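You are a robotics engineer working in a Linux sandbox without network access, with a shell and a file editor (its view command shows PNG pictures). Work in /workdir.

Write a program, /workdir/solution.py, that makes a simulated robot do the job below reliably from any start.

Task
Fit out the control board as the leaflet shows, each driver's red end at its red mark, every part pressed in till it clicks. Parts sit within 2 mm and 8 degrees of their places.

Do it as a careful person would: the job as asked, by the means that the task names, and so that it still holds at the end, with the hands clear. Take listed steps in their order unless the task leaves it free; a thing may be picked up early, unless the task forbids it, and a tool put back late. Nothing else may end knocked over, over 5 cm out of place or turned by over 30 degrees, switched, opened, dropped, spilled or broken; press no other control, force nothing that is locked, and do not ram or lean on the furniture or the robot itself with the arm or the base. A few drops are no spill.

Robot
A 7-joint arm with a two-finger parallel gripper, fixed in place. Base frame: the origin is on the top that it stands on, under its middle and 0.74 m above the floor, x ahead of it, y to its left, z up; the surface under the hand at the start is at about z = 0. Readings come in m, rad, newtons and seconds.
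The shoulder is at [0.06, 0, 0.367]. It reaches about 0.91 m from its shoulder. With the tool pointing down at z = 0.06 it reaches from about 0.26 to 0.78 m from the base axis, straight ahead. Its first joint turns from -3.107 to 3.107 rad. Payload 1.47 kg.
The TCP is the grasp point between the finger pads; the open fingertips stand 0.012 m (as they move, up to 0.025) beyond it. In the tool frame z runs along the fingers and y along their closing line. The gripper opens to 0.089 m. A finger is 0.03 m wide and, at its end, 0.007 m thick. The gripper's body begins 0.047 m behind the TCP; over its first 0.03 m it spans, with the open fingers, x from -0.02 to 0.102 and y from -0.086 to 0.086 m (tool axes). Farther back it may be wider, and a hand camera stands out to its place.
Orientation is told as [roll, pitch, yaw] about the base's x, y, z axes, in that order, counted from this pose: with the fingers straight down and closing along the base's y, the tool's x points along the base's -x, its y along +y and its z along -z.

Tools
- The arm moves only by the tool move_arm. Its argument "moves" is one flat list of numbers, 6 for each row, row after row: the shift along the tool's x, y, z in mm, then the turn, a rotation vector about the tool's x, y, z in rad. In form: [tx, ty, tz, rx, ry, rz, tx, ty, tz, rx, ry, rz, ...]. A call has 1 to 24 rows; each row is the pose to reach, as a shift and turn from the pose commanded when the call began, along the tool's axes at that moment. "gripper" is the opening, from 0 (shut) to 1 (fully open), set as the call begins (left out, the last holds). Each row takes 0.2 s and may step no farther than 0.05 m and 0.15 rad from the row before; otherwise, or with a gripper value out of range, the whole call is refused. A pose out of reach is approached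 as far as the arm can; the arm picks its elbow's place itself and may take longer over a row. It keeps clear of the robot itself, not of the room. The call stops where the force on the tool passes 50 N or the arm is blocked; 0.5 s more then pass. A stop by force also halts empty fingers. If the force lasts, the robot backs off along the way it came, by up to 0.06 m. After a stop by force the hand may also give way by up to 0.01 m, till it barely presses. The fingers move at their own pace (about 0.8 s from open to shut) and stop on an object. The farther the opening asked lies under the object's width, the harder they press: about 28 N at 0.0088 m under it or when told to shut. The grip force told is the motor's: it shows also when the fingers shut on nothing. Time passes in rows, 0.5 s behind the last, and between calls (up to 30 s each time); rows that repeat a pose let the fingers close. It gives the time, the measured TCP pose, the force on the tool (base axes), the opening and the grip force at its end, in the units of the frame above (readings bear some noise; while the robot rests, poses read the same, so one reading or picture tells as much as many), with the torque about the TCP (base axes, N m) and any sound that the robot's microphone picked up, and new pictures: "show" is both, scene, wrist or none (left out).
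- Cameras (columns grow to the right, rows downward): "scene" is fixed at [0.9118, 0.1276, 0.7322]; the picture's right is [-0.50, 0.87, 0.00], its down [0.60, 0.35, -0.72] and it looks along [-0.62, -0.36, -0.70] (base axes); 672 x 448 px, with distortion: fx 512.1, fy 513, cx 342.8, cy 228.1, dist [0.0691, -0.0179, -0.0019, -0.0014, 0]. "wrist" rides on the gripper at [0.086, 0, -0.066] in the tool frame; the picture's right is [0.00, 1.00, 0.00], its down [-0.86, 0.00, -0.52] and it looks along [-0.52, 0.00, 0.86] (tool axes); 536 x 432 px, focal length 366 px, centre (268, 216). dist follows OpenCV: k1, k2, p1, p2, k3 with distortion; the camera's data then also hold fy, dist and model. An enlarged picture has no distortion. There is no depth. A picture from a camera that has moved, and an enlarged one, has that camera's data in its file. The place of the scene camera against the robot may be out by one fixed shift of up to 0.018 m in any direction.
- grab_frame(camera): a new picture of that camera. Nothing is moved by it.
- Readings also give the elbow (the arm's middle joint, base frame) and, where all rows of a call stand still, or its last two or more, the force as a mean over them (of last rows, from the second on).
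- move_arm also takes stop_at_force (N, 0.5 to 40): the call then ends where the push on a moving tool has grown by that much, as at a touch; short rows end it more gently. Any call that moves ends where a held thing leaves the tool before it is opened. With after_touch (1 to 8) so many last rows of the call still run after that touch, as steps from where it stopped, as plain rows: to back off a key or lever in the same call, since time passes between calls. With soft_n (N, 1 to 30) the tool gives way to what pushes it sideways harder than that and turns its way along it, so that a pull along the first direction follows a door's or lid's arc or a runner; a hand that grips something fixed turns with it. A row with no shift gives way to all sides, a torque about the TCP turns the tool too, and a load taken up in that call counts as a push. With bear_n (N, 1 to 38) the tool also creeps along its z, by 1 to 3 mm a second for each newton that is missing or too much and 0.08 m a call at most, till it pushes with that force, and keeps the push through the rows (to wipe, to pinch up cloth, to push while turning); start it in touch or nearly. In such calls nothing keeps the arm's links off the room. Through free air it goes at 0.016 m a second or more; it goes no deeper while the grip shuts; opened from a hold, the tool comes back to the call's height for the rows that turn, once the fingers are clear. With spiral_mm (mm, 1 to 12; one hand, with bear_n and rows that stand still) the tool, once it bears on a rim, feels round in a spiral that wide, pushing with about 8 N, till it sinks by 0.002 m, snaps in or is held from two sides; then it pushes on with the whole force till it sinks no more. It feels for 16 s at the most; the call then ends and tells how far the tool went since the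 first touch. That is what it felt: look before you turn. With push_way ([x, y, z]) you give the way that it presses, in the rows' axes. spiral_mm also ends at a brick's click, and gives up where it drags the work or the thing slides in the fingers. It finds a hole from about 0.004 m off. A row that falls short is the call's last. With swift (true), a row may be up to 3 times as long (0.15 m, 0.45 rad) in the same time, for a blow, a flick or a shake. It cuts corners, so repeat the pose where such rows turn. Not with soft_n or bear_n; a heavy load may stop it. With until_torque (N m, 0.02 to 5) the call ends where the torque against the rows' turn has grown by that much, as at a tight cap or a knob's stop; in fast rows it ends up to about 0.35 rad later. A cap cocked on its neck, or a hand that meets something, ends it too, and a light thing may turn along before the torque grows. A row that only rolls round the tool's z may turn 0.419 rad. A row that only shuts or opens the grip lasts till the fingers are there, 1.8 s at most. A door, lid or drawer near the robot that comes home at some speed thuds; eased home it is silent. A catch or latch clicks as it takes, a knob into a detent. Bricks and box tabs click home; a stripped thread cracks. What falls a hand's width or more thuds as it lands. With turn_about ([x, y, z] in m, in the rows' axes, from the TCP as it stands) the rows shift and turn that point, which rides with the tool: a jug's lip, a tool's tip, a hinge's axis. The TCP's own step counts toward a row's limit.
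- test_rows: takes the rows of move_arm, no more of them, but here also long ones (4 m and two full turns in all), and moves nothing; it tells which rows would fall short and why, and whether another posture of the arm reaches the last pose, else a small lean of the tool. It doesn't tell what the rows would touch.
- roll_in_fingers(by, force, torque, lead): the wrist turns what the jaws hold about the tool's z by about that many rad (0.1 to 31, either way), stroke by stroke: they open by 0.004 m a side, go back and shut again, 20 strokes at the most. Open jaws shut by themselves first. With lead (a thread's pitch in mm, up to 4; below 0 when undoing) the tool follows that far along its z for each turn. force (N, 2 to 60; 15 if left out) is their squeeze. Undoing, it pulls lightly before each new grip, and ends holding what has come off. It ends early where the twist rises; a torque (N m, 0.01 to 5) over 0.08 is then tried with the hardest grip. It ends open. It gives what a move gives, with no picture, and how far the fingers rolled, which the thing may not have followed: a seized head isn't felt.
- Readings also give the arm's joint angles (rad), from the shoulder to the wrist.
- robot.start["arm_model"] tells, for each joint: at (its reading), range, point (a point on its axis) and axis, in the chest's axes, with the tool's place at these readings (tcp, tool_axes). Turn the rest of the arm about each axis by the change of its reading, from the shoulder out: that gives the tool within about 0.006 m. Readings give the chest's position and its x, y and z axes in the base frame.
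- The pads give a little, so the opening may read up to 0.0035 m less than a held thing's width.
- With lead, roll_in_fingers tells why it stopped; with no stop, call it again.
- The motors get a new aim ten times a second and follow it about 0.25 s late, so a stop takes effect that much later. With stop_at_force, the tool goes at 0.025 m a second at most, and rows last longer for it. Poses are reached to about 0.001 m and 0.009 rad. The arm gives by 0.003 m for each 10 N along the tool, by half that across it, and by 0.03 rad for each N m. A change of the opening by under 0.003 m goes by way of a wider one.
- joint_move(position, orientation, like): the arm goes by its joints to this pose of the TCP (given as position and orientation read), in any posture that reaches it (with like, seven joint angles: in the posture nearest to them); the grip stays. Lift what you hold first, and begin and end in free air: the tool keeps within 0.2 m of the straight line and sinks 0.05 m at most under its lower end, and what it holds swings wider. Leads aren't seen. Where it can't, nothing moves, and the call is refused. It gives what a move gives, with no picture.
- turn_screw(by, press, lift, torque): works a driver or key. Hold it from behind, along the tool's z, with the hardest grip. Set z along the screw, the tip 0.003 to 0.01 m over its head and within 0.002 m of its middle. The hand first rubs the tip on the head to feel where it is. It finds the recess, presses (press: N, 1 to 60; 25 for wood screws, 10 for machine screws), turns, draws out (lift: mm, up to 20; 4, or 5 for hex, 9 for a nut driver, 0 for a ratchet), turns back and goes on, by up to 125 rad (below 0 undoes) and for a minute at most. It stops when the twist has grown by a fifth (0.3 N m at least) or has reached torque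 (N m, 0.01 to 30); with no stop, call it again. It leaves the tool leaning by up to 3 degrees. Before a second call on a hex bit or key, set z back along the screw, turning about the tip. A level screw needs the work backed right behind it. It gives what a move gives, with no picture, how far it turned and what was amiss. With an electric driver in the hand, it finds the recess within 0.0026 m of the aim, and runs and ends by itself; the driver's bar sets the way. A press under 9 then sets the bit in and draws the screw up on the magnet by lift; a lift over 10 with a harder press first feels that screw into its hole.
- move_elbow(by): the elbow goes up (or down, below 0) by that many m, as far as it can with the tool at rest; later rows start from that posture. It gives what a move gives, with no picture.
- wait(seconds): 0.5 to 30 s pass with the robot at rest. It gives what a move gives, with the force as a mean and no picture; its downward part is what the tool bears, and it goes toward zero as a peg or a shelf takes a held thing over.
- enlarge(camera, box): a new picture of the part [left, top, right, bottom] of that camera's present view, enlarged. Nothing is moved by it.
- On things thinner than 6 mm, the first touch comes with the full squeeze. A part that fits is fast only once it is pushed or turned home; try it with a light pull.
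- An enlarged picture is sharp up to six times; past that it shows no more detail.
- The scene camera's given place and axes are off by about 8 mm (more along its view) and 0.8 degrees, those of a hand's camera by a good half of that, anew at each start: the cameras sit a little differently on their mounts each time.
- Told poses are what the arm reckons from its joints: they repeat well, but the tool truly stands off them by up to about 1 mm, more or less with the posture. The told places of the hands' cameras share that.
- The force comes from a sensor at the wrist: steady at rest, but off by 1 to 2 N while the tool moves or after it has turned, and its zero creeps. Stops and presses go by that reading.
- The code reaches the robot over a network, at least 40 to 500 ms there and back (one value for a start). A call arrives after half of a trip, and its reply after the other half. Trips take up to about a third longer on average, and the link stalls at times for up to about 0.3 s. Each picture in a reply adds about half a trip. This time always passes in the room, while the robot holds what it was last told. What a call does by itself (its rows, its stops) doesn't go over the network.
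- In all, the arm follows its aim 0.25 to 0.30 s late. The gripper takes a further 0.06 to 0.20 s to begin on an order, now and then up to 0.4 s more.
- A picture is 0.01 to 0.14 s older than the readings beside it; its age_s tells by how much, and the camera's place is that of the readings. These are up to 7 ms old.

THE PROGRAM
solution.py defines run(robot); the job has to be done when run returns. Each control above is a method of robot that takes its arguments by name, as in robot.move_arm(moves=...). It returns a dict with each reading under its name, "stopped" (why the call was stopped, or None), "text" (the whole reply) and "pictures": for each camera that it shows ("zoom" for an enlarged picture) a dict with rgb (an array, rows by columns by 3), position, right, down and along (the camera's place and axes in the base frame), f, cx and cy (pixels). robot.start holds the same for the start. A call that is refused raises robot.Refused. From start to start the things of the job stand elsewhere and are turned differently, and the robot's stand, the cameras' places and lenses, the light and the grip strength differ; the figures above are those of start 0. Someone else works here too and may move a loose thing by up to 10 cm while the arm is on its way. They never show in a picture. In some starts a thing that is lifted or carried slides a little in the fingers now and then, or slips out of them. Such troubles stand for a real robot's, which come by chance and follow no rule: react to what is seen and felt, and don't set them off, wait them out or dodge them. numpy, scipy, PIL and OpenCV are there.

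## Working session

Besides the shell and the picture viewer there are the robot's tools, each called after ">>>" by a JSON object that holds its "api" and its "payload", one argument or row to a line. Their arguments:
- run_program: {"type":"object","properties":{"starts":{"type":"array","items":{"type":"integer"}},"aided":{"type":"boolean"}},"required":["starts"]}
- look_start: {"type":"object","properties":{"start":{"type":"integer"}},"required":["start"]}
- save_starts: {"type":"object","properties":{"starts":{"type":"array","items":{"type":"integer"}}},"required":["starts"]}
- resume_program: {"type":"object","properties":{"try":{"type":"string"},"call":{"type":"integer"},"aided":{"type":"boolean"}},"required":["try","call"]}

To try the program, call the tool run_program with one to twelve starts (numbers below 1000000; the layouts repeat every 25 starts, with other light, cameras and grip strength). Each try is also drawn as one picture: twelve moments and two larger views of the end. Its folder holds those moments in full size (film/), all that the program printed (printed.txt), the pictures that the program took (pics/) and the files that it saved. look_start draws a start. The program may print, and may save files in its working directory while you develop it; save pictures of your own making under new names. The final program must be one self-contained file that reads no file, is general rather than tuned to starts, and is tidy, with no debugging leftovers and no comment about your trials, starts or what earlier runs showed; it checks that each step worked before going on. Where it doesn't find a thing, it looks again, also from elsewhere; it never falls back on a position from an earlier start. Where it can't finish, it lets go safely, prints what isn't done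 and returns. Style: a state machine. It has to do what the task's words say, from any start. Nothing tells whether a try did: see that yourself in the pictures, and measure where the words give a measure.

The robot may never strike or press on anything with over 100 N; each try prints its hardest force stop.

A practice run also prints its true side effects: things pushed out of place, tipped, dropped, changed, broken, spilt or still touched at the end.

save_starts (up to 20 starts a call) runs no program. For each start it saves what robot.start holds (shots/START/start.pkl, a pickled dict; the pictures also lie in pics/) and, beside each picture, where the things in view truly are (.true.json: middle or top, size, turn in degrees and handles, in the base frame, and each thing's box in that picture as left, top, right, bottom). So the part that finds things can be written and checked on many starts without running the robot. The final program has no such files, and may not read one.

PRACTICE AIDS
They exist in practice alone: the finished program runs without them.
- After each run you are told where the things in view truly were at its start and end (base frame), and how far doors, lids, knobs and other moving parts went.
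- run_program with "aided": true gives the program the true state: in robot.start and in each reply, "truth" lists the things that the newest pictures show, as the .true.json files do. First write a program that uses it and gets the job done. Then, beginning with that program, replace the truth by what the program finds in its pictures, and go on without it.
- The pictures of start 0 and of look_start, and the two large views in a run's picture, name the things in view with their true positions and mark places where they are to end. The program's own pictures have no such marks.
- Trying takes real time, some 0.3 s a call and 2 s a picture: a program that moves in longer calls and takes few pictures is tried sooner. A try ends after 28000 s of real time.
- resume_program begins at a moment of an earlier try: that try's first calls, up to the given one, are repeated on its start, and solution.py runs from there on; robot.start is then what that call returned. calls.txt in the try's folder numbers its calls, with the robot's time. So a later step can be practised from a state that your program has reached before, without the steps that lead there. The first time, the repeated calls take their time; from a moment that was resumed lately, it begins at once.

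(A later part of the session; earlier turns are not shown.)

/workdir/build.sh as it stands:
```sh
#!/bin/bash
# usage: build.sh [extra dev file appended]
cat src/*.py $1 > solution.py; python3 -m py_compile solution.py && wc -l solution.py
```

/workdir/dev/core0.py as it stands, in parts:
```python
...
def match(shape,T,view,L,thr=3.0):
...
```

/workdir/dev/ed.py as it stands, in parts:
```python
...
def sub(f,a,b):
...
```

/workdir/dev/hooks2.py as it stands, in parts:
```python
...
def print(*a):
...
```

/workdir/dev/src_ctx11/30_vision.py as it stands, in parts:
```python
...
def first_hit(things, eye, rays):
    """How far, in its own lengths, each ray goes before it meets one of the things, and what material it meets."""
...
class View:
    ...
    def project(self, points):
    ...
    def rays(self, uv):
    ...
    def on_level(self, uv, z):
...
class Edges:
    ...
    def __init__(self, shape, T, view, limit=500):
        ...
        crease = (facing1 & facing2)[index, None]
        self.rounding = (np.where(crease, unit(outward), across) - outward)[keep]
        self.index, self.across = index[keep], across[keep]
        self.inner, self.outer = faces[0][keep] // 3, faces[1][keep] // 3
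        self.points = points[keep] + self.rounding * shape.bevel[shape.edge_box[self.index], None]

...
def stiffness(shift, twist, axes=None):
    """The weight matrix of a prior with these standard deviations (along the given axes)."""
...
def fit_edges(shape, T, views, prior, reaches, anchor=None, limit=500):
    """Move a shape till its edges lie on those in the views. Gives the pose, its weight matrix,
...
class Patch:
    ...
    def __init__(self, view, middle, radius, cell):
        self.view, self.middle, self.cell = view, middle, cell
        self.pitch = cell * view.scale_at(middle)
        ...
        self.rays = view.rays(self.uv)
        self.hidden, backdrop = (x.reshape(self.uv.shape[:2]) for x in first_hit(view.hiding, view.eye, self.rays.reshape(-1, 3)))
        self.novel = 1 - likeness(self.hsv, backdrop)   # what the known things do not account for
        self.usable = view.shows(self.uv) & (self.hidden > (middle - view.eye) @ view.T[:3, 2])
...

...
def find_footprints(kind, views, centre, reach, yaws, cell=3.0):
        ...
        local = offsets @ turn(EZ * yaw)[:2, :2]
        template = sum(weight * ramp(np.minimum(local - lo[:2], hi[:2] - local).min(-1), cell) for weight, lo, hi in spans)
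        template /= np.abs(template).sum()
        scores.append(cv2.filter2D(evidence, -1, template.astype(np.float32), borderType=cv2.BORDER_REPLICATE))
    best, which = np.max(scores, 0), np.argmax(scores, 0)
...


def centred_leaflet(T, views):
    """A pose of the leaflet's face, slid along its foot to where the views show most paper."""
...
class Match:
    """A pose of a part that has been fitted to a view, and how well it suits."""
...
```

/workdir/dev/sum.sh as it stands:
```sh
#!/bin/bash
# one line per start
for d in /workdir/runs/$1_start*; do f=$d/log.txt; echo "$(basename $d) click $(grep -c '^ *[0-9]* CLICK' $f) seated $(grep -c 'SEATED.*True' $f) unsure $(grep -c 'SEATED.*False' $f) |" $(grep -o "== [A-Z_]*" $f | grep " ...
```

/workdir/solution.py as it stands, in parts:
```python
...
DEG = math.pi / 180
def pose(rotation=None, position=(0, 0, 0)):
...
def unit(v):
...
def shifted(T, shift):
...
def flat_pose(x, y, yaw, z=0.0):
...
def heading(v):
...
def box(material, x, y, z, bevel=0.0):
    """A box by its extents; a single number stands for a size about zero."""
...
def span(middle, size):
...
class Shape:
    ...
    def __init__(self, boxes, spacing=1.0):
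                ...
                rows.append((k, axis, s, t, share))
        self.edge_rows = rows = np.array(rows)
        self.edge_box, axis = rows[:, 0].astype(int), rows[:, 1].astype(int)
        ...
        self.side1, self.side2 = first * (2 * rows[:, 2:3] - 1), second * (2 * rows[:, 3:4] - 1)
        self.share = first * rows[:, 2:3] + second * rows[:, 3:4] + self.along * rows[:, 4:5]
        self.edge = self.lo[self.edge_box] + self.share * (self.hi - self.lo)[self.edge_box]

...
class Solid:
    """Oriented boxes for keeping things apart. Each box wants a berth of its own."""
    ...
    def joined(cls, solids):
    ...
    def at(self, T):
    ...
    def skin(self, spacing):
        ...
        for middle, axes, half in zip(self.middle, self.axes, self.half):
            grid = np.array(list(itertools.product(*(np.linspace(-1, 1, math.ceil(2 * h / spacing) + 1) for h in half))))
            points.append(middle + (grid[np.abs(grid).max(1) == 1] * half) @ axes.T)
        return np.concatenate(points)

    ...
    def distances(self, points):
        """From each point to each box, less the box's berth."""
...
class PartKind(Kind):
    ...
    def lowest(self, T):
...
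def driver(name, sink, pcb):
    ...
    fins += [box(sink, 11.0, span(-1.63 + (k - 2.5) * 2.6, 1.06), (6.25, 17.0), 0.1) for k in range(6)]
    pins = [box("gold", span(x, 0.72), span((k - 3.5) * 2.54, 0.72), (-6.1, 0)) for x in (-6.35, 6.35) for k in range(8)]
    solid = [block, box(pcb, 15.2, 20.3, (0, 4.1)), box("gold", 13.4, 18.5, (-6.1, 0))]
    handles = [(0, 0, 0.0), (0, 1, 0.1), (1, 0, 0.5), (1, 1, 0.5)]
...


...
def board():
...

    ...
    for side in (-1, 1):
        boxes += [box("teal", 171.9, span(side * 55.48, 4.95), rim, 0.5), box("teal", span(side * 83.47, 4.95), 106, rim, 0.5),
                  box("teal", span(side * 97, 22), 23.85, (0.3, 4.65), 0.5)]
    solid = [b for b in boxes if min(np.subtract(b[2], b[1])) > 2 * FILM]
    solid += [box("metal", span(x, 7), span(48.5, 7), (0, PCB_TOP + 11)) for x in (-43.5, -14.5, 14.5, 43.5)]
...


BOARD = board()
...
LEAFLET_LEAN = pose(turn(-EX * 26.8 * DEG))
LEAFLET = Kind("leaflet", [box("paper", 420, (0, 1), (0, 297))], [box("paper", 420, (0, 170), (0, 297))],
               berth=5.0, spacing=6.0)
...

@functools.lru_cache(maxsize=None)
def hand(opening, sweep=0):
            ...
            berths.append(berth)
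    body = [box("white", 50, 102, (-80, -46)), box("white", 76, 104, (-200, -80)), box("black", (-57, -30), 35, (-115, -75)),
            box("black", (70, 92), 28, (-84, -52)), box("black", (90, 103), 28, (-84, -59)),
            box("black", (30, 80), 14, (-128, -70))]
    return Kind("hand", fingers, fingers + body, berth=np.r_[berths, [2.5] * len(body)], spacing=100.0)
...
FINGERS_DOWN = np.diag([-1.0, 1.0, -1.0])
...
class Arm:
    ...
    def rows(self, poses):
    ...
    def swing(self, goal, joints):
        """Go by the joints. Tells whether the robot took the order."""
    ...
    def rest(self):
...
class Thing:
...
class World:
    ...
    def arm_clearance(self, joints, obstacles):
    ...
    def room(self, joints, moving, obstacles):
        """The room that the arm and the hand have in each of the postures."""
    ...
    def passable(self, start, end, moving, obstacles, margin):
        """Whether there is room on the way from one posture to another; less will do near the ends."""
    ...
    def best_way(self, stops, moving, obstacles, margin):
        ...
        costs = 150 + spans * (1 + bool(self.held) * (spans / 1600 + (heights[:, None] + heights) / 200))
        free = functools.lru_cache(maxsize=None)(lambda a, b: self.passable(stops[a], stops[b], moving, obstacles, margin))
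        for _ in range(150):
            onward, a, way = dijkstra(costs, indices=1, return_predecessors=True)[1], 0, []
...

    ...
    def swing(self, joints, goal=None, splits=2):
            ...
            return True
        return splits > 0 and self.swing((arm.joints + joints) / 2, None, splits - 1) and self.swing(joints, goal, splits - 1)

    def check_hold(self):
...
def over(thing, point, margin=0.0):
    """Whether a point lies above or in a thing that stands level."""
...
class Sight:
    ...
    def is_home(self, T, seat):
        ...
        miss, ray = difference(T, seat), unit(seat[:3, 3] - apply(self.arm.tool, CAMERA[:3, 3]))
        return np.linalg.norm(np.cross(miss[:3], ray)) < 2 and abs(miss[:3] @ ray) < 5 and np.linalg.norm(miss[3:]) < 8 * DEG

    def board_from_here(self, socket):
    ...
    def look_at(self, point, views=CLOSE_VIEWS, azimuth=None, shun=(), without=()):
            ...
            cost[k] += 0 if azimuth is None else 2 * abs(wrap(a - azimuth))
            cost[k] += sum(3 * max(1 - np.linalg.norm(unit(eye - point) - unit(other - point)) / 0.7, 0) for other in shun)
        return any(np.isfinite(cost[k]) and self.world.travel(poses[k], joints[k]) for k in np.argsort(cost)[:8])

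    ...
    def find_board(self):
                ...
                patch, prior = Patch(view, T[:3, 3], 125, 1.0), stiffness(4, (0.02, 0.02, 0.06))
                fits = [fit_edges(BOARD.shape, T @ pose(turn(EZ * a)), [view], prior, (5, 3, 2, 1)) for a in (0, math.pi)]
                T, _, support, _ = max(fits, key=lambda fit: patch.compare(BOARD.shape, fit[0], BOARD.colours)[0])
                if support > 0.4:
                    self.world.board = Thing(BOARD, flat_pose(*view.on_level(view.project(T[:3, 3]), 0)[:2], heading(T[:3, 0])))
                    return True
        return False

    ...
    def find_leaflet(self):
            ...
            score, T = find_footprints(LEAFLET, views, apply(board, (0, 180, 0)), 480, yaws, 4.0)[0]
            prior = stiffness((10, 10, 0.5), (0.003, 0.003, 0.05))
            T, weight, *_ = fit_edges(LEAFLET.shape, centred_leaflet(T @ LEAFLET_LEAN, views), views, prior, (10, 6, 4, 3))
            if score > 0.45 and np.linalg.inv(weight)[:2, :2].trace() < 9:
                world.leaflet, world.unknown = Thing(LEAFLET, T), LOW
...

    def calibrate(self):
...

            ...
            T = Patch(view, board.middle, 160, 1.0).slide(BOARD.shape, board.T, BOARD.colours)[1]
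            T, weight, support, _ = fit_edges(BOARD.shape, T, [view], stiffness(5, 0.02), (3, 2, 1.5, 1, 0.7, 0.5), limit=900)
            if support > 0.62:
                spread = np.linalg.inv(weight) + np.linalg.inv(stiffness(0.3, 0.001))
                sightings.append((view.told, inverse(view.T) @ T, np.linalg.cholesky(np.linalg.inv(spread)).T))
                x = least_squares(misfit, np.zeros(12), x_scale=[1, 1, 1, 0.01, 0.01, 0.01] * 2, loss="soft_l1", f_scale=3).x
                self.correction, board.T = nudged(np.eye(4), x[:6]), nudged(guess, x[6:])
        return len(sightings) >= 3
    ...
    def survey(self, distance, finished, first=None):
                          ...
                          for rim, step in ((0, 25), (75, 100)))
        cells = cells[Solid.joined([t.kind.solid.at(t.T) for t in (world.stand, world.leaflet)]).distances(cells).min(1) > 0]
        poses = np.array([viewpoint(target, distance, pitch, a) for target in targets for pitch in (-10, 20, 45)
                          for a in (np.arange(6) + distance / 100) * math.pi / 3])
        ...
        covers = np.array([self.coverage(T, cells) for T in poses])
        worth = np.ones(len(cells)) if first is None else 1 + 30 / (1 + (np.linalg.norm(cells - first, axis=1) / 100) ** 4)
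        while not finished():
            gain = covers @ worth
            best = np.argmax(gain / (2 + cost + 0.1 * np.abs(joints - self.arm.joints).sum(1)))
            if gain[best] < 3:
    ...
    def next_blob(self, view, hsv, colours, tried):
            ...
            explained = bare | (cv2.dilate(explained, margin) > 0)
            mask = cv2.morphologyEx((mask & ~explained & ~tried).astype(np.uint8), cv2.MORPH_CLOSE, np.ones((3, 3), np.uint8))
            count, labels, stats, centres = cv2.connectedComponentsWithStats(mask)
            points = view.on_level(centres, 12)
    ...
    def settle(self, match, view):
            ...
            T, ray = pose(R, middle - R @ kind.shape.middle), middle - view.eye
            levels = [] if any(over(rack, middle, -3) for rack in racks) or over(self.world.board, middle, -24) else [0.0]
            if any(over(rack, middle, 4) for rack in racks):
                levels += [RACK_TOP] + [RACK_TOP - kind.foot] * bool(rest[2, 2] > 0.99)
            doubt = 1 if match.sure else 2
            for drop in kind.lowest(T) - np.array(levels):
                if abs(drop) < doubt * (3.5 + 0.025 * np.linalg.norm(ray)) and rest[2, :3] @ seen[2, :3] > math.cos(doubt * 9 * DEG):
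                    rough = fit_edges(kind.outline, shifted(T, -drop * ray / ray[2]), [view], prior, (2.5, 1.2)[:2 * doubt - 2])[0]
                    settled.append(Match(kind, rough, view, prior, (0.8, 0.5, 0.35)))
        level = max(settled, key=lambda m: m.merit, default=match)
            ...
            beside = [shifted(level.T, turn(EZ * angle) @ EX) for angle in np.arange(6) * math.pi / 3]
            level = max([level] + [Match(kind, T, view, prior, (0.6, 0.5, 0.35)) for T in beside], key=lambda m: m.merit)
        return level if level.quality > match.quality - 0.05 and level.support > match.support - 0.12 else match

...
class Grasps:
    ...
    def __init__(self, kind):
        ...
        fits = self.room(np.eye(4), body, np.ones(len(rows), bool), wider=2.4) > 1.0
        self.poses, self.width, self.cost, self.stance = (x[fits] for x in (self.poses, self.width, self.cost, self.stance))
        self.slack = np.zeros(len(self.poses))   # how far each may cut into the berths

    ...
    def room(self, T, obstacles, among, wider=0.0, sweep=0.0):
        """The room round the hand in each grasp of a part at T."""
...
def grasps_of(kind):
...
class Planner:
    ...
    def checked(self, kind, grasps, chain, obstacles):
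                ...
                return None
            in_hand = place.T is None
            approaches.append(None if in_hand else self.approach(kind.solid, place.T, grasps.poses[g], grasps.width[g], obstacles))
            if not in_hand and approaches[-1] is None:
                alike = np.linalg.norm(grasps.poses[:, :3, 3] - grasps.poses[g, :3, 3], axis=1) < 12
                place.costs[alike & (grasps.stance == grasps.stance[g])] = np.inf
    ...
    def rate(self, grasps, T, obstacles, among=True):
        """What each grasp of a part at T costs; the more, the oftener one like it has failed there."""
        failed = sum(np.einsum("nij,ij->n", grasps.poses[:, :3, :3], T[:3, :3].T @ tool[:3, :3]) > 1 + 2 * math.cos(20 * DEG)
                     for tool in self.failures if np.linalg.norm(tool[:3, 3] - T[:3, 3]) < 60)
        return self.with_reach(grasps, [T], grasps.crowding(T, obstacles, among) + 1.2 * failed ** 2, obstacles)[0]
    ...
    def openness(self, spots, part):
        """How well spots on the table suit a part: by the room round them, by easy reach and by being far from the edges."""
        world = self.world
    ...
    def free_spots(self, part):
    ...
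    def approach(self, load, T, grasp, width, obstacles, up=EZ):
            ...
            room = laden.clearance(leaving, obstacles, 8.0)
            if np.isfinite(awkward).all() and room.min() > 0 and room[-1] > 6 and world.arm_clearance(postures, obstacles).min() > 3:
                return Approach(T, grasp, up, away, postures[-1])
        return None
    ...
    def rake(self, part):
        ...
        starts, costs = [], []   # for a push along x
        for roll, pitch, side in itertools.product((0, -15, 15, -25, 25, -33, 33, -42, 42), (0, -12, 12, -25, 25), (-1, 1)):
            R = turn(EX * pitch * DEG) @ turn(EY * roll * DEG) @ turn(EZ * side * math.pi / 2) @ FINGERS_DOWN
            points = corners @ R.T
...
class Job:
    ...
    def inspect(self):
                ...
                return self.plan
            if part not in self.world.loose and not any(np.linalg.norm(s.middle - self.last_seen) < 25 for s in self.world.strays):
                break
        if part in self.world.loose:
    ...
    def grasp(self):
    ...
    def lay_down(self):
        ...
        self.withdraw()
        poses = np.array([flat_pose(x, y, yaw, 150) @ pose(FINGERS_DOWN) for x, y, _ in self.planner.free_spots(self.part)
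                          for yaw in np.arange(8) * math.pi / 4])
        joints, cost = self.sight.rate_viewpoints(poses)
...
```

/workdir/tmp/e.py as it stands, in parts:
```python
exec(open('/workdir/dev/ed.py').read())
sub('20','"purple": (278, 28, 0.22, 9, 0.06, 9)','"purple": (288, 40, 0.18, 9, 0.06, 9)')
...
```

```bash
cd /workdir; export OMP_NUM_THREADS=1 OPENBLAS_NUM_THREADS=1; python3 - <<'E'
exec(open('/workdir/dev/ed.py').read())
sub('10','''        self.edge_rows = rows = np.array(rows)''','''        rows = np.array(rows)''')
sub('10','''        self.share = first * rows[:, 2:3] + second * rows[:, 3:4] + self.along * rows[:, 4:5]
        self.edge = self.lo[self.edge_box] + self.share * (self.hi - self.lo)[self.edge_box]''','''        shares = first * rows[:, 2:3] + second * rows[:, 3:4] + self.along * rows[:, 4:5]
        self.edge = self.lo[self.edge_box] + shares * (self.hi - self.lo)[self.edge_box]''')
sub('10','''            grid = np.array(list(itertools.product(*(np.linspace(-1, 1, math.ceil(2 * h / spacing) + 1) for h in half))))
''','''            steps = (np.linspace(-1, 1, math.ceil(2 * h / spacing) + 1) for h in half)
            grid = np.array(list(itertools.product(*steps)))
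''')
sub('20','''(-6.1, 0)) for x in (-6.35, 6.35) for k in range(8)]''','''(-6.1, 0))
            for x in (-6.35, 6.35) for k in range(8)]''')
sub('20','''        boxes += [box("teal", 171.9, span(side * 55.48, 4.95), rim, 0.5), box("teal", span(side * 83.47, 4.95), 106, rim, 0.5),
''','''        boxes += [box("teal", 171.9, span(side * 55.48, 4.95), rim, 0.5),
                  box("teal", span(side * 83.47, 4.95), 106, rim, 0.5),
''')
sub('20','''    body = [box("white", 50, 102, (-80, -46)), box("white", 76, 104, (-200, -80)), box("black", (-57, -30), 35, (-115, -75)),
            box("black", (70, 92), 28, (-84, -52)), box("black", (90, 103), 28, (-84, -59)),
            box("black", (30, 80), 14, (-128, -70))]''','''    body = [box("white", 50, 102, (-80, -46)), box("white", 76, 104, (-200, -80)),
            box("black", (-57, -30), 35, (-115, -75)), box("black", (70, 92), 28, (-84, -52)),
            box("black", (90, 103), 28, (-84, -59)), box("black", (30, 80), 14, (-128, -70))]''')
sub('30','''        self.rounding = (np.where(crease''','''        rounding = (np.where(crease''')
sub('30','''points[keep] + self.rounding * shape''','''points[keep] + rounding * shape''')
sub('30','''        self.hidden, backdrop = (x.reshape(self.uv.shape[:2]) for x in first_hit(view.hiding, view.eye, self.rays.reshape(-1, 3)))
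''','''        hits = first_hit(view.hiding, view.eye, self.rays.reshape(-1, 3))
        self.hidden, backdrop = (x.reshape(self.uv.shape[:2]) for x in hits)
''')
sub('30','''.min(-1), cell) for weight, lo, hi in spans)
        template /=''','''.min(-1), cell)
                       for weight, lo, hi in spans)
        template /=''')
sub('30','''        self.view, self.middle, self.cell = view, middle, cell''','''        self.view, self.cell = view, cell''')
sub('50','''        free = functools.lru_cache(maxsize=None)(lambda a, b: self.passable(stops[a], stops[b], moving, obstacles, margin))
''','''        free = functools.cache(lambda a, b: self.passable(stops[a], stops[b], moving, obstacles, margin))
''')
sub('50','''        return splits > 0 and self.swing((arm.joints + joints) / 2, None, splits - 1) and self.swing(joints, goal, splits - 1)
''','''        halfway = (arm.joints + joints) / 2
        return splits > 0 and self.swing(halfway, None, splits - 1) and self.swing(joints, goal, splits - 1)
''')
sub('20','@functools.lru_cache(maxsize=None)','@functools.cache')
sub('70','@functools.lru_cache(maxsize=None)','@functools.cache')
sub('60','''        return np.linalg.norm(np.cross(miss[:3], ray)) < 2 and abs(miss[:3] @ ray) < 5 and np.linalg.norm(miss[3:]) < 8 * DEG
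''','''        across, along = np.linalg.norm(np.cross(miss[:3], ray)), abs(miss[:3] @ ray)
        return across < 2 and along < 5 and np.linalg.norm(miss[3:]) < 8 * DEG
''')
sub('60','''unit(other - point)) / 0.7, 0) for other in shun)''','''unit(other - point)) / 0.7, 0)
                           for other in shun)''')
sub('60','''[view], prior, (5, 3, 2, 1)) for a in (0, math.pi)]''','''[view], prior, (5, 3, 2, 1))
                        for a in (0, math.pi)]''')
sub('60','''                    self.world.board = Thing(BOARD, flat_pose(*view.on_level(view.project(T[:3, 3]), 0)[:2], heading(T[:3, 0])))
''','''                    x, y, _ = view.on_level(view.project(T[:3, 3]), 0)
                    self.world.board = Thing(BOARD, flat_pose(x, y, heading(T[:3, 0])))
''')
sub('60','''            prior = stiffness((10, 10, 0.5), (0.003, 0.003, 0.05))
            T, weight, *_ = fit_edges(LEAFLET.shape, centred_leaflet(T @ LEAFLET_LEAN, views), views, prior, (10, 6, 4, 3))
''','''            T, prior = centred_leaflet(T @ LEAFLET_LEAN, views), stiffness((10, 10, 0.5), (0.003, 0.003, 0.05))
            T, weight, *_ = fit_edges(LEAFLET.shape, T, views, prior, (10, 6, 4, 3))
''')
sub('60','''stiffness(5, 0.02), (3, 2, 1.5, 1, 0.7, 0.5), limit=900)''','''stiffness(5, 0.02), (3, 2, 1.5, 1, 0.7, 0.5),
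                                              limit=900)''')
sub('60','''x_scale=[1, 1, 1, 0.01, 0.01, 0.01] * 2, loss="soft_l1", f_scale=3).x''','''x_scale=[1, 1, 1, 0.01, 0.01, 0.01] * 2,
                                  loss="soft_l1", f_scale=3).x''')
sub('60','''        cells = cells[Solid.joined([t.kind.solid.at(t.T) for t in (world.stand, world.leaflet)]).distances(cells).min(1) > 0]
''','''        standing = Solid.joined([t.kind.solid.at(t.T) for t in (world.stand, world.leaflet)])
        cells = cells[standing.distances(cells).min(1) > 0]
''')
sub('60','''        worth = np.ones(len(cells)) if first is None else 1 + 30 / (1 + (np.linalg.norm(cells - first, axis=1) / 100) ** 4)
''','''        worth = np.ones(len(cells))
        if first is not None:
            worth += 30 / (1 + (np.linalg.norm(cells - first, axis=1) / 100) ** 4)
''')
sub('60','''            mask = cv2.morphologyEx((mask & ~explained & ~tried).astype(np.uint8), cv2.MORPH_CLOSE, np.ones((3, 3), np.uint8))
            count, labels, stats, centres''','''            mask = cv2.morphologyEx(np.uint8(mask & ~explained & ~tried), cv2.MORPH_CLOSE, np.ones((3, 3), np.uint8))
            _, labels, stats, centres''')
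sub('60','''            levels = [] if any(over(rack, middle, -3) for rack in racks) or over(self.world.board, middle, -24) else [0.0]
''','''            raised = any(over(rack, middle, -3) for rack in racks) or over(self.world.board, middle, -24)
            levels = [] if raised else [0.0]
''')
sub('60','''            for drop in kind.lowest(T) - np.array(levels):
                if abs(drop) < doubt * (3.5 + 0.025 * np.linalg.norm(ray)) and rest[2, :3] @ seen[2, :3] > math.cos(doubt * 9 * DEG):
                    rough = fit_edges(kind.outline, shifted(T, -drop * ray / ray[2]), [view], prior, (2.5, 1.2)[:2 * doubt - 2])[0]
''','''            at_rest = rest[2, :3] @ seen[2, :3] > math.cos(doubt * 9 * DEG)
            for drop in kind.lowest(T) - np.array(levels):
                if at_rest and abs(drop) < doubt * (3.5 + 0.025 * np.linalg.norm(ray)):
                    rough = shifted(T, -drop * ray / ray[2])
                    rough = fit_edges(kind.outline, rough, [view], prior, () if match.sure else (2.5, 1.2))[0]
''')
sub('60','''            level = max([level] + [Match(kind, T, view, prior, (0.6, 0.5, 0.35)) for T in beside], key=lambda m: m.merit)
''','''            level = max(level, *(Match(kind, T, view, prior, (0.6, 0.5, 0.35)) for T in beside), key=lambda m: m.merit)
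''')
sub('70','''        self.poses, self.width, self.cost, self.stance = (x[fits] for x in (self.poses, self.width, self.cost, self.stance))
''','''        self.poses, self.width, self.cost, self.stance = (np.array(column)[fits] for column in zip(*rows))
''')
sub('70','''            in_hand = place.T is None
            approaches.append(None if in_hand else self.approach(kind.solid, place.T, grasps.poses[g], grasps.width[g], obstacles))
''','''            in_hand, grasp, width = place.T is None, grasps.poses[g], grasps.width[g]
            approaches.append(None if in_hand else self.approach(kind.solid, place.T, grasp, width, obstacles))
''')
sub('70','''np.linalg.norm(grasps.poses[:, :3, 3] - grasps.poses[g, :3, 3], axis=1) < 12''','''np.linalg.norm(grasps.poses[:, :3, 3] - grasp[:3, 3], axis=1) < 12''')
sub('70','''        failed = sum(np.einsum("nij,ij->n", grasps.poses[:, :3, :3], T[:3, :3].T @ tool[:3, :3]) > 1 + 2 * math.cos(20 * DEG)
''','''        alike = 1 + 2 * math.cos(20 * DEG)   # the trace of a turn by that angle
        failed = sum(np.einsum("nij,ij->n", grasps.poses[:, :3, :3], T[:3, :3].T @ tool[:3, :3]) > alike
''')
sub('70','''"""How well spots on the table suit a part: by the room round them, by easy reach and by being far from the edges."""''','''"""How well spots on the table suit a part: by the room round them, by easy reach, and far from the edges."""''')
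sub('70','''            if np.isfinite(awkward).all() and room.min() > 0 and room[-1] > 6 and world.arm_clearance(postures, obstacles).min() > 3:
''','''            if (np.isfinite(awkward).all() and room.min() > 0 and room[-1] > 6
                    and world.arm_clearance(postures, obstacles).min() > 3):
''')
sub('70','''        for roll, pitch, side in itertools.product((0, -15, 15, -25, 25, -33, 33, -42, 42), (0, -12, 12, -25, 25), (-1, 1)):
''','''        rolls, pitches = (0, -15, 15, -25, 25, -33, 33, -42, 42), (0, -12, 12, -25, 25)
        for roll, pitch, side in itertools.product(rolls, pitches, (-1, 1)):
''')
sub('80','''            if part not in self.world.loose and not any(np.linalg.norm(s.middle - self.last_seen) < 25 for s in self.world.strays):
''','''            unclear = any(np.linalg.norm(s.middle - self.last_seen) < 25 for s in self.world.strays)
            if part not in self.world.loose and not unclear:
''')
sub('80','''        poses = np.array([flat_pose(x, y, yaw, 150) @ pose(FINGERS_DOWN) for x, y, _ in self.planner.free_spots(self.part)
                          for yaw in np.arange(8) * math.pi / 4])''','''        poses = np.array([flat_pose(x, y, yaw, 150) @ pose(FINGERS_DOWN)
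                          for x, y, _ in self.planner.free_spots(self.part) for yaw in np.arange(8) * math.pi / 4])''')
E
./build.sh; awk 'length>120 {print FILENAME":"FNR": "$0}' src/*.py; grep -n "patch\.middle\|fine\.middle\|coarse\.middle\|self\.middle" src/30_vision.py; python3 -c "
import solution, numpy as np
print(np.uint8(np.array([[True,False]])).dtype)
g=solution.grasps_of(solution.RELAY); print(g.poses.shape,g.width.shape,g.stance.dtype)"; cat dev/idtest.py | head -30; cat dev/plantest.py | head -30
```

```text
2401 solution.py
uint8
(9408, 4, 4) (9408,) int64
exec(open('/workdir/dev/replay.py').read())
# re-run identification on logged dumps: idtest.py run [numbers]
run=sys.argv[1]; ns=[int(a) for a in sys.argv[2:]] or sorted(int(os.path.basename(f)[:3]) for f in glob.glob(rundir(run)+'/dbg/*_id.jpg'))
scans=sorted(int(os.path.basename(f)[:3]) for f in glob.glob(rundir(run)+'/dbg/*_scan.jpg'))
ims=[]
for n in ns:
    view,d=load(run,n); kinds=[KINDS[k] for k in d['kinds']]; t=time.time()
    w=world_of(run,min(s for s in scans if s>n)); S=Sight.__new__(Sight); S.world=w; S.zoom=lambda *a:view
    old=Match(KINDS[d['kind']],d['pose'],view,stiffness(1.5,.1),(.5,.35))
    got=[]; _s=Sight.settle; S.settle=lambda m,v:(got.append((m,_s(S,m,v))),got[-1][1])[1]
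    part=S.identify(view,view.project(d['middle']),kinds); best=got[-1][1]; deep=len(got)>1
    dd=np.linalg.norm(apply(best.T,best.kind.shape.middle)-apply(old.T,old.kind.shape.middle))
    if deep or dd>3 or best.kind is not old.kind or len(sys.argv)>2 or not part:
        print(n,old.kind.name,'q%.2f s%.2f'%(old.quality,old.support),'->',best.kind.name if part else 'STRAY','q%.2f s%.2f'%(best.quality,best.support),'moved %.1f'%dd,'turned %.0f'%(np.linalg.norm(difference(best.T,old.T)[3:])/DEG),'deep' if deep else '','rest' if best is not got[-1][0] else 'FREE','d %.0f'%np.linalg.norm(best.T[:3,3]-view.eye),'%.1fs'%(time.time()-t),flush=True)
        ims.append(draw(view,[(best.kind.shape,best.T)],text='%d %s s%.2f'%(n,best.kind.name,best.support)))
if ims: sheet(ims[:12],4,'tmp/a.png',0.75)
exec(open('dev/lib.py').read())
import re
class R: pass
def layout(s):
    st=pickle.load(open(f'shots/{s}/start.pkl','rb')); r=R(); r.start=st
    arm=Arm(r); w=World(arm); w.unknown=0; th={}
    for f in glob.glob(f'shots/{s}/pics/*.true.json'):
        for t in json.load(open(f))['things']:
            if 'centre' in t: th[(t['name'],tuple(t['centre']))]=t
    sc=View(st['pictures']['scene'],gains=TABLE_COLOUR.mean()*255/np.median(st['pictures']['scene']['rgb'])); sc.hiding=[w.stand]
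    B=find_footprints(BOARD,[sc],(60,0),700,np.arange(0,180,5)*DEG,4.0)[0][1]; nf=0
    for t in th.values():
        c=1000*np.array(t['centre']); y=t['yaw']*DEG; n=t['name']
        if 'leaflet' in n:
            w.leaflet=Thing(LEAFLET,flat_pose(*c[:2],y)@pose(None,(0,-96.5,0))@LEAFLET_LEAN)
            if (c-B[:3,3])@B[:3,1]<0: B=B@flat_pose(0,0,math.pi)
        elif n=='module rack': w.racks.append(Thing(RACK,flat_pose(*c[:2],y)))
        else:
            K={'axis driver':AXIS_DRIVER,'extruder driver':EXTRUDER_DRIVER,'bed relay':RELAY,'firmware stick':STICK,'narrow terminal plug':NARROW_PLUG,'wide terminal plug':WIDE_PLUG,'blade fuse':(RED_FUSE,YELLOW_FUSE)[nf%2]}.get(n)
            if K is None: continue
            nf+=n=='blade fuse'
            rest=min(K.rests,key=lambda r:abs(math.acos(np.clip(r[0][2,2],-1,1))/DEG-t['tilt'])+0.1*abs((r[0][2,:3]*K.shape.middle).sum()+r[0][2,3]-c[2]))[0]
            T=flat_pose(0,0,y-heading(rest[:3,0]))@rest; m=apply(T,K.shape.middle); dz=c[2]-m[2]
            w.loose.append(Thing(K,shifted(T,[c[0]-m[0],c[1]-m[1],dz if dz>2.5 else 0])))
    w.board=Thing(BOARD,B); return w
def sl(T): return math.acos(np.clip(-T[2,2],-1,1))/DEG
if __name__=='__main__':
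  t=time.time(); print([(k.name,len(grasps_of(k).cost)) for k in PART_KINDS],'%.1f'%(time.time()-t))
  for s in map(int,sys.argv[1:]):
    w=layout(s); P=Planner(w); out=[]; t=time.time()
```

```bash
cd /workdir; export OMP_NUM_THREADS=1 OPENBLAS_NUM_THREADS=1; (timeout 400 python3 dev/idtest.py 031_start67 > tmp/t1.txt 2>&1 & timeout 400 python3 dev/plantest.py 3 > tmp/t2.txt 2>&1; wait); tail -8 tmp/t1.txt; tail -8 tmp/t2.txt | cut -c1-600; ./build.sh "dev/hooks.py dev/hooks2.py"; df -h /workdir | tail -1; du -sh runs; free -m
```

```text
14 relay q0.46 s0.13 -> STRAY q0.45 s0.12 moved 5.6 turned 178 deep FREE d 411 7.3s
15 axis driver q0.46 s0.12 -> STRAY q0.44 s0.11 moved 0.3 turned 2 deep FREE d 418 4.4s
82 axis driver q0.44 s0.10 -> STRAY q0.39 s0.09 moved 6.7 turned 22 deep FREE d 165 3.4s
[('axis driver', 10448), ('extruder driver', 10448), ('red fuse', 8912), ('yellow fuse', 8912), ('narrow plug', 9408), ('wide plug', 9408), ('relay', 9408), ('stick', 8824)] 4.1
3 14s B r311 20 A: w19 4>4@z17 w19 57>30 | 10 A: w5 15>15@z9 w5 67>23
2542 solution.py
/dev/vda        252G   18G   64G  22% /
16G	runs
               total        used        free      shared  buff/cache   available
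Mem:            3984         410        3134          13         735        3574
Swap:              0           0           0
```

>>> {"api": "run_program", "payload": {
  "starts": [86,96,83,76,77,78,79,80]
}}

```text
start 86: the program ran to its end; ended at 1050 s after 591 calls; force stops 0; side effects: none; picture: runs/032_start86/film.png
truly, at the start (base frame, m): axis driver middle [0.227, 0.23, 0.012], turned -147.0 degrees; extruder driver middle [0.219, -0.115, 0.012], turned -153.0 degrees; axis driver middle [0.267, -0.047, 0.012], turned 78.0 degrees; extruder driver middle [0.283, 0.152, 0.012], turned 44.0 degrees; axis driver middle [0.248, 0.133, 0.012], turned 93.0 degrees; firmware stick middle [0.28, 0.029, 0.027], turned -47.0 degrees; narrow terminal plug middle [0.56, -0.31, 0.01], turned 149.0 degrees; wide terminal plug middle [0.296, -0.207, 0.01], turned 126.0 degrees; narrow terminal plug middle [0.497, -0.238, 0.01], turned -91.0 degrees; blade fuse middle [0.519, -0.182, 0.002], turned -162.0 degrees; bed relay middle [0.374, -0.468, 0.012], turned -123.0 degrees; blade fuse middle [0.655, -0.393, 0.002], turned -66.0 degrees; control board leaflet middle [0.624, -0.021, 0.133], turned -58.0 degrees; module rack middle [0.244, 0.067, 0.008], turned -47.0 degrees; hand wheel middle [0.149, 0.297, 0.016], turned -5.0 degrees
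truly, at the end (base frame, m): axis driver middle [0.401, -0.122, 0.025], turned -45.0 degrees; extruder driver middle [0.421, -0.143, 0.025], turned -45.0 degrees; axis driver middle [0.36, -0.081, 0.025], turned -45.0 degrees; extruder driver middle [0.442, -0.163, 0.025], turned -45.0 degrees; axis driver middle [0.38, -0.102, 0.025], turned -45.0 degrees; firmware stick middle [0.416, -0.19, 0.036], turned -45.0 degrees; narrow terminal plug middle [0.368, -0.179, 0.024], turned -45.0 degrees; wide terminal plug middle [0.317, -0.128, 0.024], turned -45.0 degrees; narrow terminal plug middle [0.345, -0.156, 0.024], turned -45.0 degrees; blade fuse middle [0.361, -0.129, 0.025], turned -45.0 degrees; bed relay middle [0.396, -0.205, 0.025], turned -44.0 degrees; blade fuse middle [0.337, -0.105, 0.024], turned -45.0 degrees; control board leaflet middle [0.624, -0.021, 0.133], turned -58.0 degrees; module rack middle [0.527, -0.343, 0.008], turned -45.0 degrees; module rack middle [0.597, -0.258, 0.008], turned -45.0 degrees
Trouble: the arm did not get through (the held thing left the tool; the commanded pose is now the measured one).
All parts are fitted.

start 96: the program ran to its end; ended at 924 s after 614 calls; force stops 0; side effects: none; picture: runs/032_start96/film.png
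truly, at the start (base frame, m): extruder driver middle [0.319, -0.151, 0.012], turned 15.0 degrees; axis driver middle [0.301, -0.236, 0.012], turned -91.0 degrees; extruder driver middle [0.342, 0.206, 0.012], turned 139.0 degrees; axis driver middle [0.363, 0.083, 0.02], turned -55.0 degrees; firmware stick middle [0.393, 0.04, 0.027], turned -55.0 degrees; narrow terminal plug middle [0.641, -0.347, 0.01], turned -135.0 degrees; wide terminal plug middle [0.37, -0.254, 0.01], turned -146.0 degrees; narrow terminal plug middle [0.616, -0.523, 0.007], turned -60.0 degrees; blade fuse middle [0.593, -0.148, 0.002], turned 103.0 degrees; bed relay middle [0.564, -0.106, 0.012], turned 10.0 degrees; blade fuse middle [0.753, -0.24, 0.002], turned 158.0 degrees; module rack middle [0.54, -0.453, 0.008], turned -66.0 degrees; module rack middle [0.704, -0.294, 0.008], turned -45.0 degrees; module rack middle [0.286, -0.032, 0.008], turned -45.0 degrees
truly, at the end (base frame, m): axis driver middle [0.486, -0.137, 0.025], turned -45.0 degrees; extruder driver middle [0.527, -0.178, 0.025], turned -45.0 degrees; axis driver middle [0.466, -0.117, 0.025], turned -45.0 degrees; extruder driver middle [0.548, -0.199, 0.025], turned -45.0 degrees; axis driver middle [0.507, -0.158, 0.025], turned -45.0 degrees; firmware stick middle [0.522, -0.225, 0.036], turned 136.0 degrees; narrow terminal plug middle [0.451, -0.191, 0.024], turned -45.0 degrees; wide terminal plug middle [0.423, -0.164, 0.024], turned -45.0 degrees; narrow terminal plug middle [0.474, -0.215, 0.024], turned -45.0 degrees; blade fuse middle [0.467, -0.164, 0.024], turned -45.0 degrees; bed relay middle [0.502, -0.241, 0.025], turned -45.0 degrees; blade fuse middle [0.443, -0.141, 0.024], turned -45.0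 degrees; control board leaflet middle [0.633, 0.055, 0.133], turned -44.0 degrees; module rack middle [0.704, -0.294, 0.008], turned -45.0 degrees; module rack middle [0.54, -0.453, 0.008], turned -66.0 degrees
All parts are fitted.

start 83: the program did not end by itself; ended at 842 s after 549 calls; force stops 0; side effects: none; picture: runs/032_start83/film.png
truly, at the start (base frame, m): axis driver middle [0.401, 0.492, 0.012], turned -105.0 degrees; extruder driver middle [0.314, 0.452, 0.012], turned 104.0 degrees; axis driver middle [0.323, 0.416, 0.012], turned 63.0 degrees; extruder driver middle [0.357, 0.465, 0.012], turned 89.0 degrees; axis driver middle [0.415, 0.368, 0.02], turned -90.0 degrees; firmware stick middle [0.415, 0.316, 0.027], turned -90.0 degrees; narrow terminal plug middle [0.433, 0.083, 0.01], turned 104.0 degrees; wide terminal plug middle [0.204, -0.134, 0.01], turned 57.0 degrees; narrow terminal plug middle [0.151, 0.076, 0.01], turned 63.0 degrees; blade fuse middle [0.431, -0.03, 0.002], turned -38.0 degrees; bed relay middle [0.433, 0.201, 0.012], turned 103.0 degrees; blade fuse middle [0.419, 0.246, 0.002], turned -24.0 degrees; module rack middle [0.415, 0.368, 0.008], turned -90.0 degrees; control board leaflet middle [0.565, 0.259, 0.133], turned -91.0 degrees; module rack middle [0.23, 0.475, 0.008], turned -90.0 degrees; module rack middle [0.34, -0.005, 0.008], turned -90.0 degrees
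truly, at the end (base frame, m): axis driver middle [0.297, 0.23, 0.025], turned -90.0 degrees; extruder driver middle [0.297, 0.201, 0.025], turned -90.0 degrees; axis driver middle [0.297, 0.288, 0.025], turned -90.0 degrees; extruder driver middle [0.297, 0.172, 0.025], turned -90.0 degrees; axis driver middle [0.297, 0.259, 0.025], turned -90.0 degrees; firmware stick middle [0.415, 0.316, 0.027], turned -90.0 degrees; narrow terminal plug middle [0.233, 0.213, 0.024], turned -90.0 degrees; wide terminal plug middle [0.234, 0.285, 0.024], turned -90.0 degrees; narrow terminal plug middle [0.233, 0.246, 0.024], turned -90.0 degrees; blade fuse middle [0.264, 0.254, 0.024], turned -90.0 degrees; bed relay middle [0.235, 0.175, 0.025], turned -90.0 degrees; blade fuse middle [0.264, 0.289, 0.024], turned 90.0 degrees; module rack middle [0.23, -0.015, 0.008], turned -90.0 degrees; module rack middle [0.34, -0.005, 0.008], turned -90.0 degrees; module rack middle [0.415, 0.368, 0.008], turned -90.0 degrees; module rack middle [0.23, 0.475, 0.008], turned -90.0 degrees

start 76: the program ran to its end; ended at 974 s after 556 calls; force stops 0; side effects: none; picture: runs/032_start76/film.png
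truly, at the start (base frame, m): axis driver middle [0.116, 0.39, 0.012], turned 113.0 degrees; extruder driver middle [0.161, 0.275, 0.012], turned -88.0 degrees; axis driver middle [0.347, 0.219, 0.012], turned -26.0 degrees; extruder driver middle [0.287, 0.325, 0.012], turned -148.0 degrees; axis driver middle [0.224, 0.296, 0.02], turned -46.0 degrees; firmware stick middle [0.26, 0.258, 0.027], turned -46.0 degrees; narrow terminal plug middle [0.294, -0.093, 0.01], turned -119.0 degrees; wide terminal plug middle [0.34, -0.067, 0.01], turned 80.0 degrees; bed relay middle [0.449, 0.042, 0.012], turned -94.0 degrees; blade fuse middle [0.572, 0.058, 0.002], turned 65.0 degrees; control board leaflet middle [0.477, 0.329, 0.133], turned -43.0 degrees; module rack middle [0.224, 0.296, 0.008], turned -46.0 degrees; module rack middle [0.11, 0.216, 0.008], turned -45.0 degrees; hand wheel middle [0.078, 0.509, 0.016], turned -5.0 degrees; output pulley middle [-0.011, 0.364, 0.007], turned -45.0 degrees
truly, at the end (base frame, m): axis driver middle [0.33, 0.09, 0.025], turned -45.0 degrees; extruder driver middle [0.371, 0.049, 0.025], turned -45.0 degrees; axis driver middle [0.289, 0.131, 0.025], turned -45.0 degrees; extruder driver middle [0.351, 0.069, 0.025], turned -45.0 degrees; axis driver middle [0.31, 0.11, 0.025], turned -45.0 degrees; firmware stick middle [0.345, 0.022, 0.036], turned 135.0 degrees; narrow terminal plug middle [0.274, 0.056, 0.024], turned -45.0 degrees; wide terminal plug middle [0.246, 0.084, 0.024], turned -45.0 degrees; narrow terminal plug middle [0.297, 0.033, 0.024], turned -45.0 degrees; blade fuse middle [0.29, 0.083, 0.024], turned -45.0 degrees; bed relay middle [0.325, 0.007, 0.025], turned -46.0 degrees; blade fuse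 middle [0.266, 0.107, 0.024], turned -45.0 degrees; module rack middle [0.527, -0.046, 0.008], turned -45.0 degrees; module rack middle [0.456, -0.131, 0.008], turned -45.0 degrees; control board leaflet middle [0.477, 0.329, 0.133], turned -43.0 degrees
Trouble: the part is no longer between the fingers.
All parts are fitted.

start 77: the program ran to its end; ended at 1363 s after 677 calls; force stops 0; side effects: none; picture: runs/032_start77/film.png
truly, at the start (base frame, m): axis driver middle [0.284, -0.049, 0.012], turned -29.0 degrees; extruder driver middle [0.215, -0.222, 0.012], turned 120.0 degrees; axis driver middle [0.276, -0.152, 0.012], turned 129.0 degrees; extruder driver middle [0.299, 0.118, 0.012], turned -145.0 degrees; axis driver middle [0.253, 0.045, 0.012], turned -65.0 degrees; firmware stick middle [0.414, -0.03, 0.027], turned -27.0 degrees; narrow terminal plug middle [0.754, -0.289, 0.01], turned 160.0 degrees; wide terminal plug middle [0.426, -0.438, 0.008], turned -107.0 degrees; narrow terminal plug middle [0.538, -0.095, 0.01], turned -95.0 degrees; blade fuse middle [0.498, -0.304, 0.002], turned -111.0 degrees; bed relay middle [0.348, -0.283, 0.012], turned 125.0 degrees; blade fuse middle [0.495, -0.265, 0.009], turned 50.0 degrees; module rack middle [0.445, -0.407, 0.008], turned -10.0 degrees
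truly, at the end (base frame, m): axis driver middle [0.416, -0.137, 0.025], turned -45.0 degrees; extruder driver middle [0.457, -0.178, 0.025], turned -45.0 degrees; axis driver middle [0.395, -0.117, 0.025], turned -45.0 degrees; extruder driver middle [0.477, -0.199, 0.025], turned -45.0 degrees; axis driver middle [0.436, -0.158, 0.025], turned -45.0 degrees; firmware stick middle [0.451, -0.225, 0.036], turned 136.0 degrees; narrow terminal plug middle [0.403, -0.215, 0.024], turned -45.0 degrees; wide terminal plug middle [0.352, -0.164, 0.024], turned -45.0 degrees; narrow terminal plug middle [0.38, -0.191, 0.024], turned -45.0 degrees; blade fuse middle [0.396, -0.164, 0.024], turned -45.0 degrees; bed relay middle [0.431, -0.24, 0.025], turned -45.0 degrees; blade fuse middle [0.372, -0.14, 0.024], turned -45.0 degrees; module rack middle [0.445, -0.407, 0.008], turned -10.0 degrees; module rack middle [0.633, -0.294, 0.008], turned -45.0 degrees; control board leaflet middle [0.678, -0.011, 0.133], turned -46.0 degrees; module rack middle [0.368, -0.007, 0.008], turned -27.0 degrees
All parts are fitted.

start 78: the program ran to its end; ended at 1031 s after 551 calls; force stops 0; side effects: none; picture: runs/032_start78/film.png
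truly, at the start (base frame, m): axis driver middle [0.277, 0.585, 0.012], turned 168.0 degrees; extruder driver middle [0.17, 0.327, 0.012], turned 16.0 degrees; axis driver middle [0.313, 0.37, 0.012], turned 64.0 degrees; extruder driver middle [0.488, 0.524, 0.012], turned -80.0 degrees; axis driver middle [0.422, 0.361, 0.012], turned 164.0 degrees; firmware stick middle [0.37, 0.371, 0.027], turned -94.0 degrees; wide terminal plug middle [0.439, 0.046, 0.01], turned 44.0 degrees; narrow terminal plug middle [0.422, 0.292, 0.01], turned 71.0 degrees; blade fuse middle [0.232, 0.324, 0.008], turned -166.0 degrees; bed relay middle [0.407, 0.151, 0.012], turned -93.0 degrees; module rack middle [0.23, 0.475, 0.008], turned -90.0 degrees; module rack middle [0.373, 0.423, 0.008], turned -94.0 degrees; output pulley middle [0.25, 0.665, 0.007], turned -90.0 degrees
truly, at the end (base frame, m): axis driver middle [0.297, 0.23, 0.025], turned -90.0 degrees; extruder driver middle [0.297, 0.201, 0.025], turned -90.0 degrees; axis driver middle [0.297, 0.288, 0.025], turned -90.0 degrees; extruder driver middle [0.297, 0.172, 0.025], turned -90.0 degrees; axis driver middle [0.297, 0.259, 0.025], turned -90.0 degrees; firmware stick middle [0.26, 0.172, 0.036], turned -91.0 degrees; narrow terminal plug middle [0.233, 0.213, 0.024], turned -90.0 degrees; wide terminal plug middle [0.234, 0.285, 0.024], turned -90.0 degrees; narrow terminal plug middle [0.233, 0.246, 0.024], turned -90.0 degrees; blade fuse middle [0.264, 0.254, 0.024], turned -90.0 degrees; bed relay middle [0.235, 0.175, 0.025], turned -90.0 degrees; blade fuse middle [0.264, 0.289, 0.024], turned -90.0 degrees; control board leaflet middle [0.57, 0.22, 0.133], turned -90.0 degrees; module rack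 middle [0.372, 0.423, 0.008], turned -94.0 degrees; module rack middle [0.34, -0.005, 0.008], turned -90.0 degrees; module rack middle [0.23, -0.015, 0.008], turned -90.0 degrees
All parts are fitted.

start 79: the program ran to its end; ended at 958 s after 560 calls; force stops 0; side effects: none; picture: runs/032_start79/film.png
truly, at the start (base frame, m): axis driver middle [0.419, 0.396, 0.012], turned -138.0 degrees; extruder driver middle [0.517, 0.32, 0.012], turned 6.0 degrees; axis driver middle [0.406, 0.259, 0.012], turned 106.0 degrees; extruder driver middle [0.74, 0.345, 0.012], turned -170.0 degrees; axis driver middle [0.459, 0.269, 0.012], turned -72.0 degrees; firmware stick middle [0.567, 0.156, 0.027], turned -147.0 degrees; narrow terminal plug middle [0.135, -0.182, 0.01], turned -142.0 degrees; wide terminal plug middle [0.314, 0.047, 0.008], turned 94.0 degrees; narrow terminal plug middle [0.497, 0.042, 0.01], turned -177.0 degrees; blade fuse middle [0.31, 0.112, 0.002], turned 177.0 degrees; bed relay middle [0.285, -0.255, 0.012], turned -100.0 degrees; blade fuse middle [0.38, -0.212, 0.002], turned -89.0 degrees; control board leaflet middle [0.647, -0.031, 0.133], turned -128.0 degrees; module rack middle [0.61, 0.185, 0.008], turned -147.0 degrees; module rack middle [0.308, -0.102, 0.008], turned -135.0 degrees; module rack middle [0.223, -0.032, 0.008], turned -135.0 degrees
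truly, at the end (base frame, m): axis driver middle [0.443, 0.094, 0.025], turned -135.0 degrees; extruder driver middle [0.423, 0.074, 0.025], turned -135.0 degrees; axis driver middle [0.464, 0.115, 0.025], turned -135.0 degrees; extruder driver middle [0.402, 0.053, 0.025], turned -135.0 degrees; axis driver middle [0.484, 0.135, 0.025], turned -135.0 degrees; firmware stick middle [0.376, 0.079, 0.036], turned -134.0 degrees; narrow terminal plug middle [0.386, 0.127, 0.024], turned -135.0 degrees; wide terminal plug middle [0.437, 0.178, 0.024], turned -136.0 degrees; narrow terminal plug middle [0.41, 0.15, 0.024], turned -135.0 degrees; blade fuse middle [0.437, 0.135, 0.024], turned -135.0 degrees; bed relay middle [0.361, 0.099, 0.025], turned -134.0 degrees; blade fuse middle [0.461, 0.159, 0.024], turned -135.0 degrees; control board leaflet middle [0.647, -0.031, 0.133], turned -128.0 degrees; module rack middle [0.223, -0.032, 0.008], turned -135.0 degrees; module rack middle [0.308, -0.102, 0.008], turned -135.0 degrees
All parts are fitted.

start 80: the program ran to its end; ended at 1035 s after 607 calls; force stops 0; side effects: none; picture: runs/032_start80/film.png
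truly, at the start (base frame, m): axis driver middle [0.23, -0.128, 0.012], turned 88.0 degrees; extruder driver middle [0.124, -0.196, 0.012], turned 95.0 degrees; axis driver middle [0.204, -0.313, 0.013], turned -113.0 degrees; extruder driver middle [0.412, -0.221, 0.012], turned -89.0 degrees; axis driver middle [0.37, -0.255, 0.012], turned 179.0 degrees; firmware stick middle [0.29, -0.287, 0.027], turned -90.0 degrees; narrow terminal plug middle [0.06, -0.568, 0.01], turned -137.0 degrees; wide terminal plug middle [0.231, -0.77, 0.01], turned 49.0 degrees; narrow terminal plug middle [0.148, -0.505, 0.01], turned 117.0 degrees; blade fuse middle [0.004, -0.57, 0.002], turned 161.0 degrees; bed relay middle [0.24, -0.655, 0.012], turned -61.0 degrees; blade fuse middle [0.105, -0.447, 0.002], turned -130.0 degrees; module rack middle [0.29, -0.235, 0.008], turned -90.0 degrees; control board leaflet middle [0.496, -0.515, 0.133], turned -96.0 degrees; module rack middle [0.18, -0.225, 0.008], turned -90.0 degrees; hand wheel middle [0.365, 0.005, 0.016], turned -50.0 degrees
truly, at the end (base frame, m): axis driver middle [0.247, -0.47, 0.025], turned -90.0 degrees; extruder driver middle [0.247, -0.528, 0.025], turned -90.0 degrees; axis driver middle [0.247, -0.412, 0.025], turned -90.0 degrees; extruder driver middle [0.247, -0.499, 0.025], turned -90.0 degrees; axis driver middle [0.247, -0.441, 0.025], turned -90.0 degrees; firmware stick middle [0.21, -0.528, 0.036], turned -90.0 degrees; narrow terminal plug middle [0.183, -0.487, 0.024], turned -90.0 degrees; wide terminal plug middle [0.184, -0.415, 0.024], turned -90.0 degrees; narrow terminal plug middle [0.184, -0.454, 0.025], turned -89.0 degrees; blade fuse middle [0.214, -0.447, 0.024], turned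 -90.0 degrees; bed relay middle [0.185, -0.525, 0.025], turned -90.0 degrees; blade fuse middle [0.214, -0.412, 0.025], turned -90.0 degrees; control board leaflet middle [0.496, -0.515, 0.133], turned -96.0 degrees; module rack middle [0.18, -0.715, 0.008], turned -90.0 degrees; module rack middle [0.29, -0.705, 0.008], turned -90.0 degrees
All parts are fitted.
```

```bash
cd /workdir; dev/sum.sh 032; tail -12 runs/032_start83/log.txt | cut -c1-220; ls runs/032_start83 | head -20; cat runs/032_start83/printed.txt | tail; tail -3 runs/032_start83/calls.txt | cut -c1-300; dmesg 2>/dev/null | tail -15
```

```text
032_start76 click 12 seated 12 unsure 0 | recover:1 replan:3 bad 0 exc 0 thud 0
032_start77 click 12 seated 12 unsure 0 | lay_down:1 look_for_it:1 pluck:1 rake:1 replan:5 search:1 bad 0 exc 0 thud 0
032_start78 click 12 seated 12 unsure 0 | replan:3 bad 0 exc 0 thud 0
032_start79 click 12 seated 12 unsure 0 | bad 0 exc 0 thud 0
032_start80 click 12 seated 12 unsure 0 | replan:4 bad 0 exc 0 thud 0
032_start83 click 11 seated 10 unsure 0 | replan:2 bad 0 exc 0 thud 0
032_start86 click 12 seated 12 unsure 0 | look_for_it:1 recover:1 replan:3 bad 0 exc 0 thud 0
032_start96 click 12 seated 12 unsure 0 | rake:1 replan:2 bad 0 exc 0 thud 0
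 1282    boardfit [270.3  230.32  -1.04] yaw -89.84 tilt [-1.81  1.44] s 0.82
 1283   #235 board here [0.04 -0.02 -0.21 | -0.1 -0.1 0.0]
 1284   grip #236 q 0.94 s 0.94  change [0.06 -0.00 -0.08 | -0.1 0.0 0.1] w 12.8 OFF [0.12 0.22 9.20 | 0.0 0.4 -0.1]
 1284 == PRESS RELAY t827
 1287    PRESS 4 at [-0.12 -0.14 5.56 | 0.1 0.3 -0.1] w 12.8
 1289    PRESS 7 at [-0.21 -0.17 4.92 | 0.0 0.1 -0.1] w 12.8
 1291    PRESS 11 at [-0.28 -0.28 3.45 | 0.0 0.2 -0.1] w 12.8
 1295    ! t837 [235.1 163.4  55.5] F [0.3 0.4 0.5] heard: snap stopped in row 13: force
 1295    PRESS 15 at [-0.35 -0.02 0.57 | 0.1 0.3 -0.1] w 12.8
 1297    PRESS 9.0 at [-0.35 -0.08 0.57 | 0.0 0.3 -0.1] w 12.8
 1297 CLICK RELAY cam -179 [-0.35 -0.08 0.57 | 0.0 0.3 -0.1] pokes 0
 1297 == RELEASE RELAY t839
calls.txt
dbg
film
film.png
log.txt
pics
printed.txt
solution.py
546 840.3 s move_arm
547 842.2 s move_arm
548 842.4 s enlarge
```

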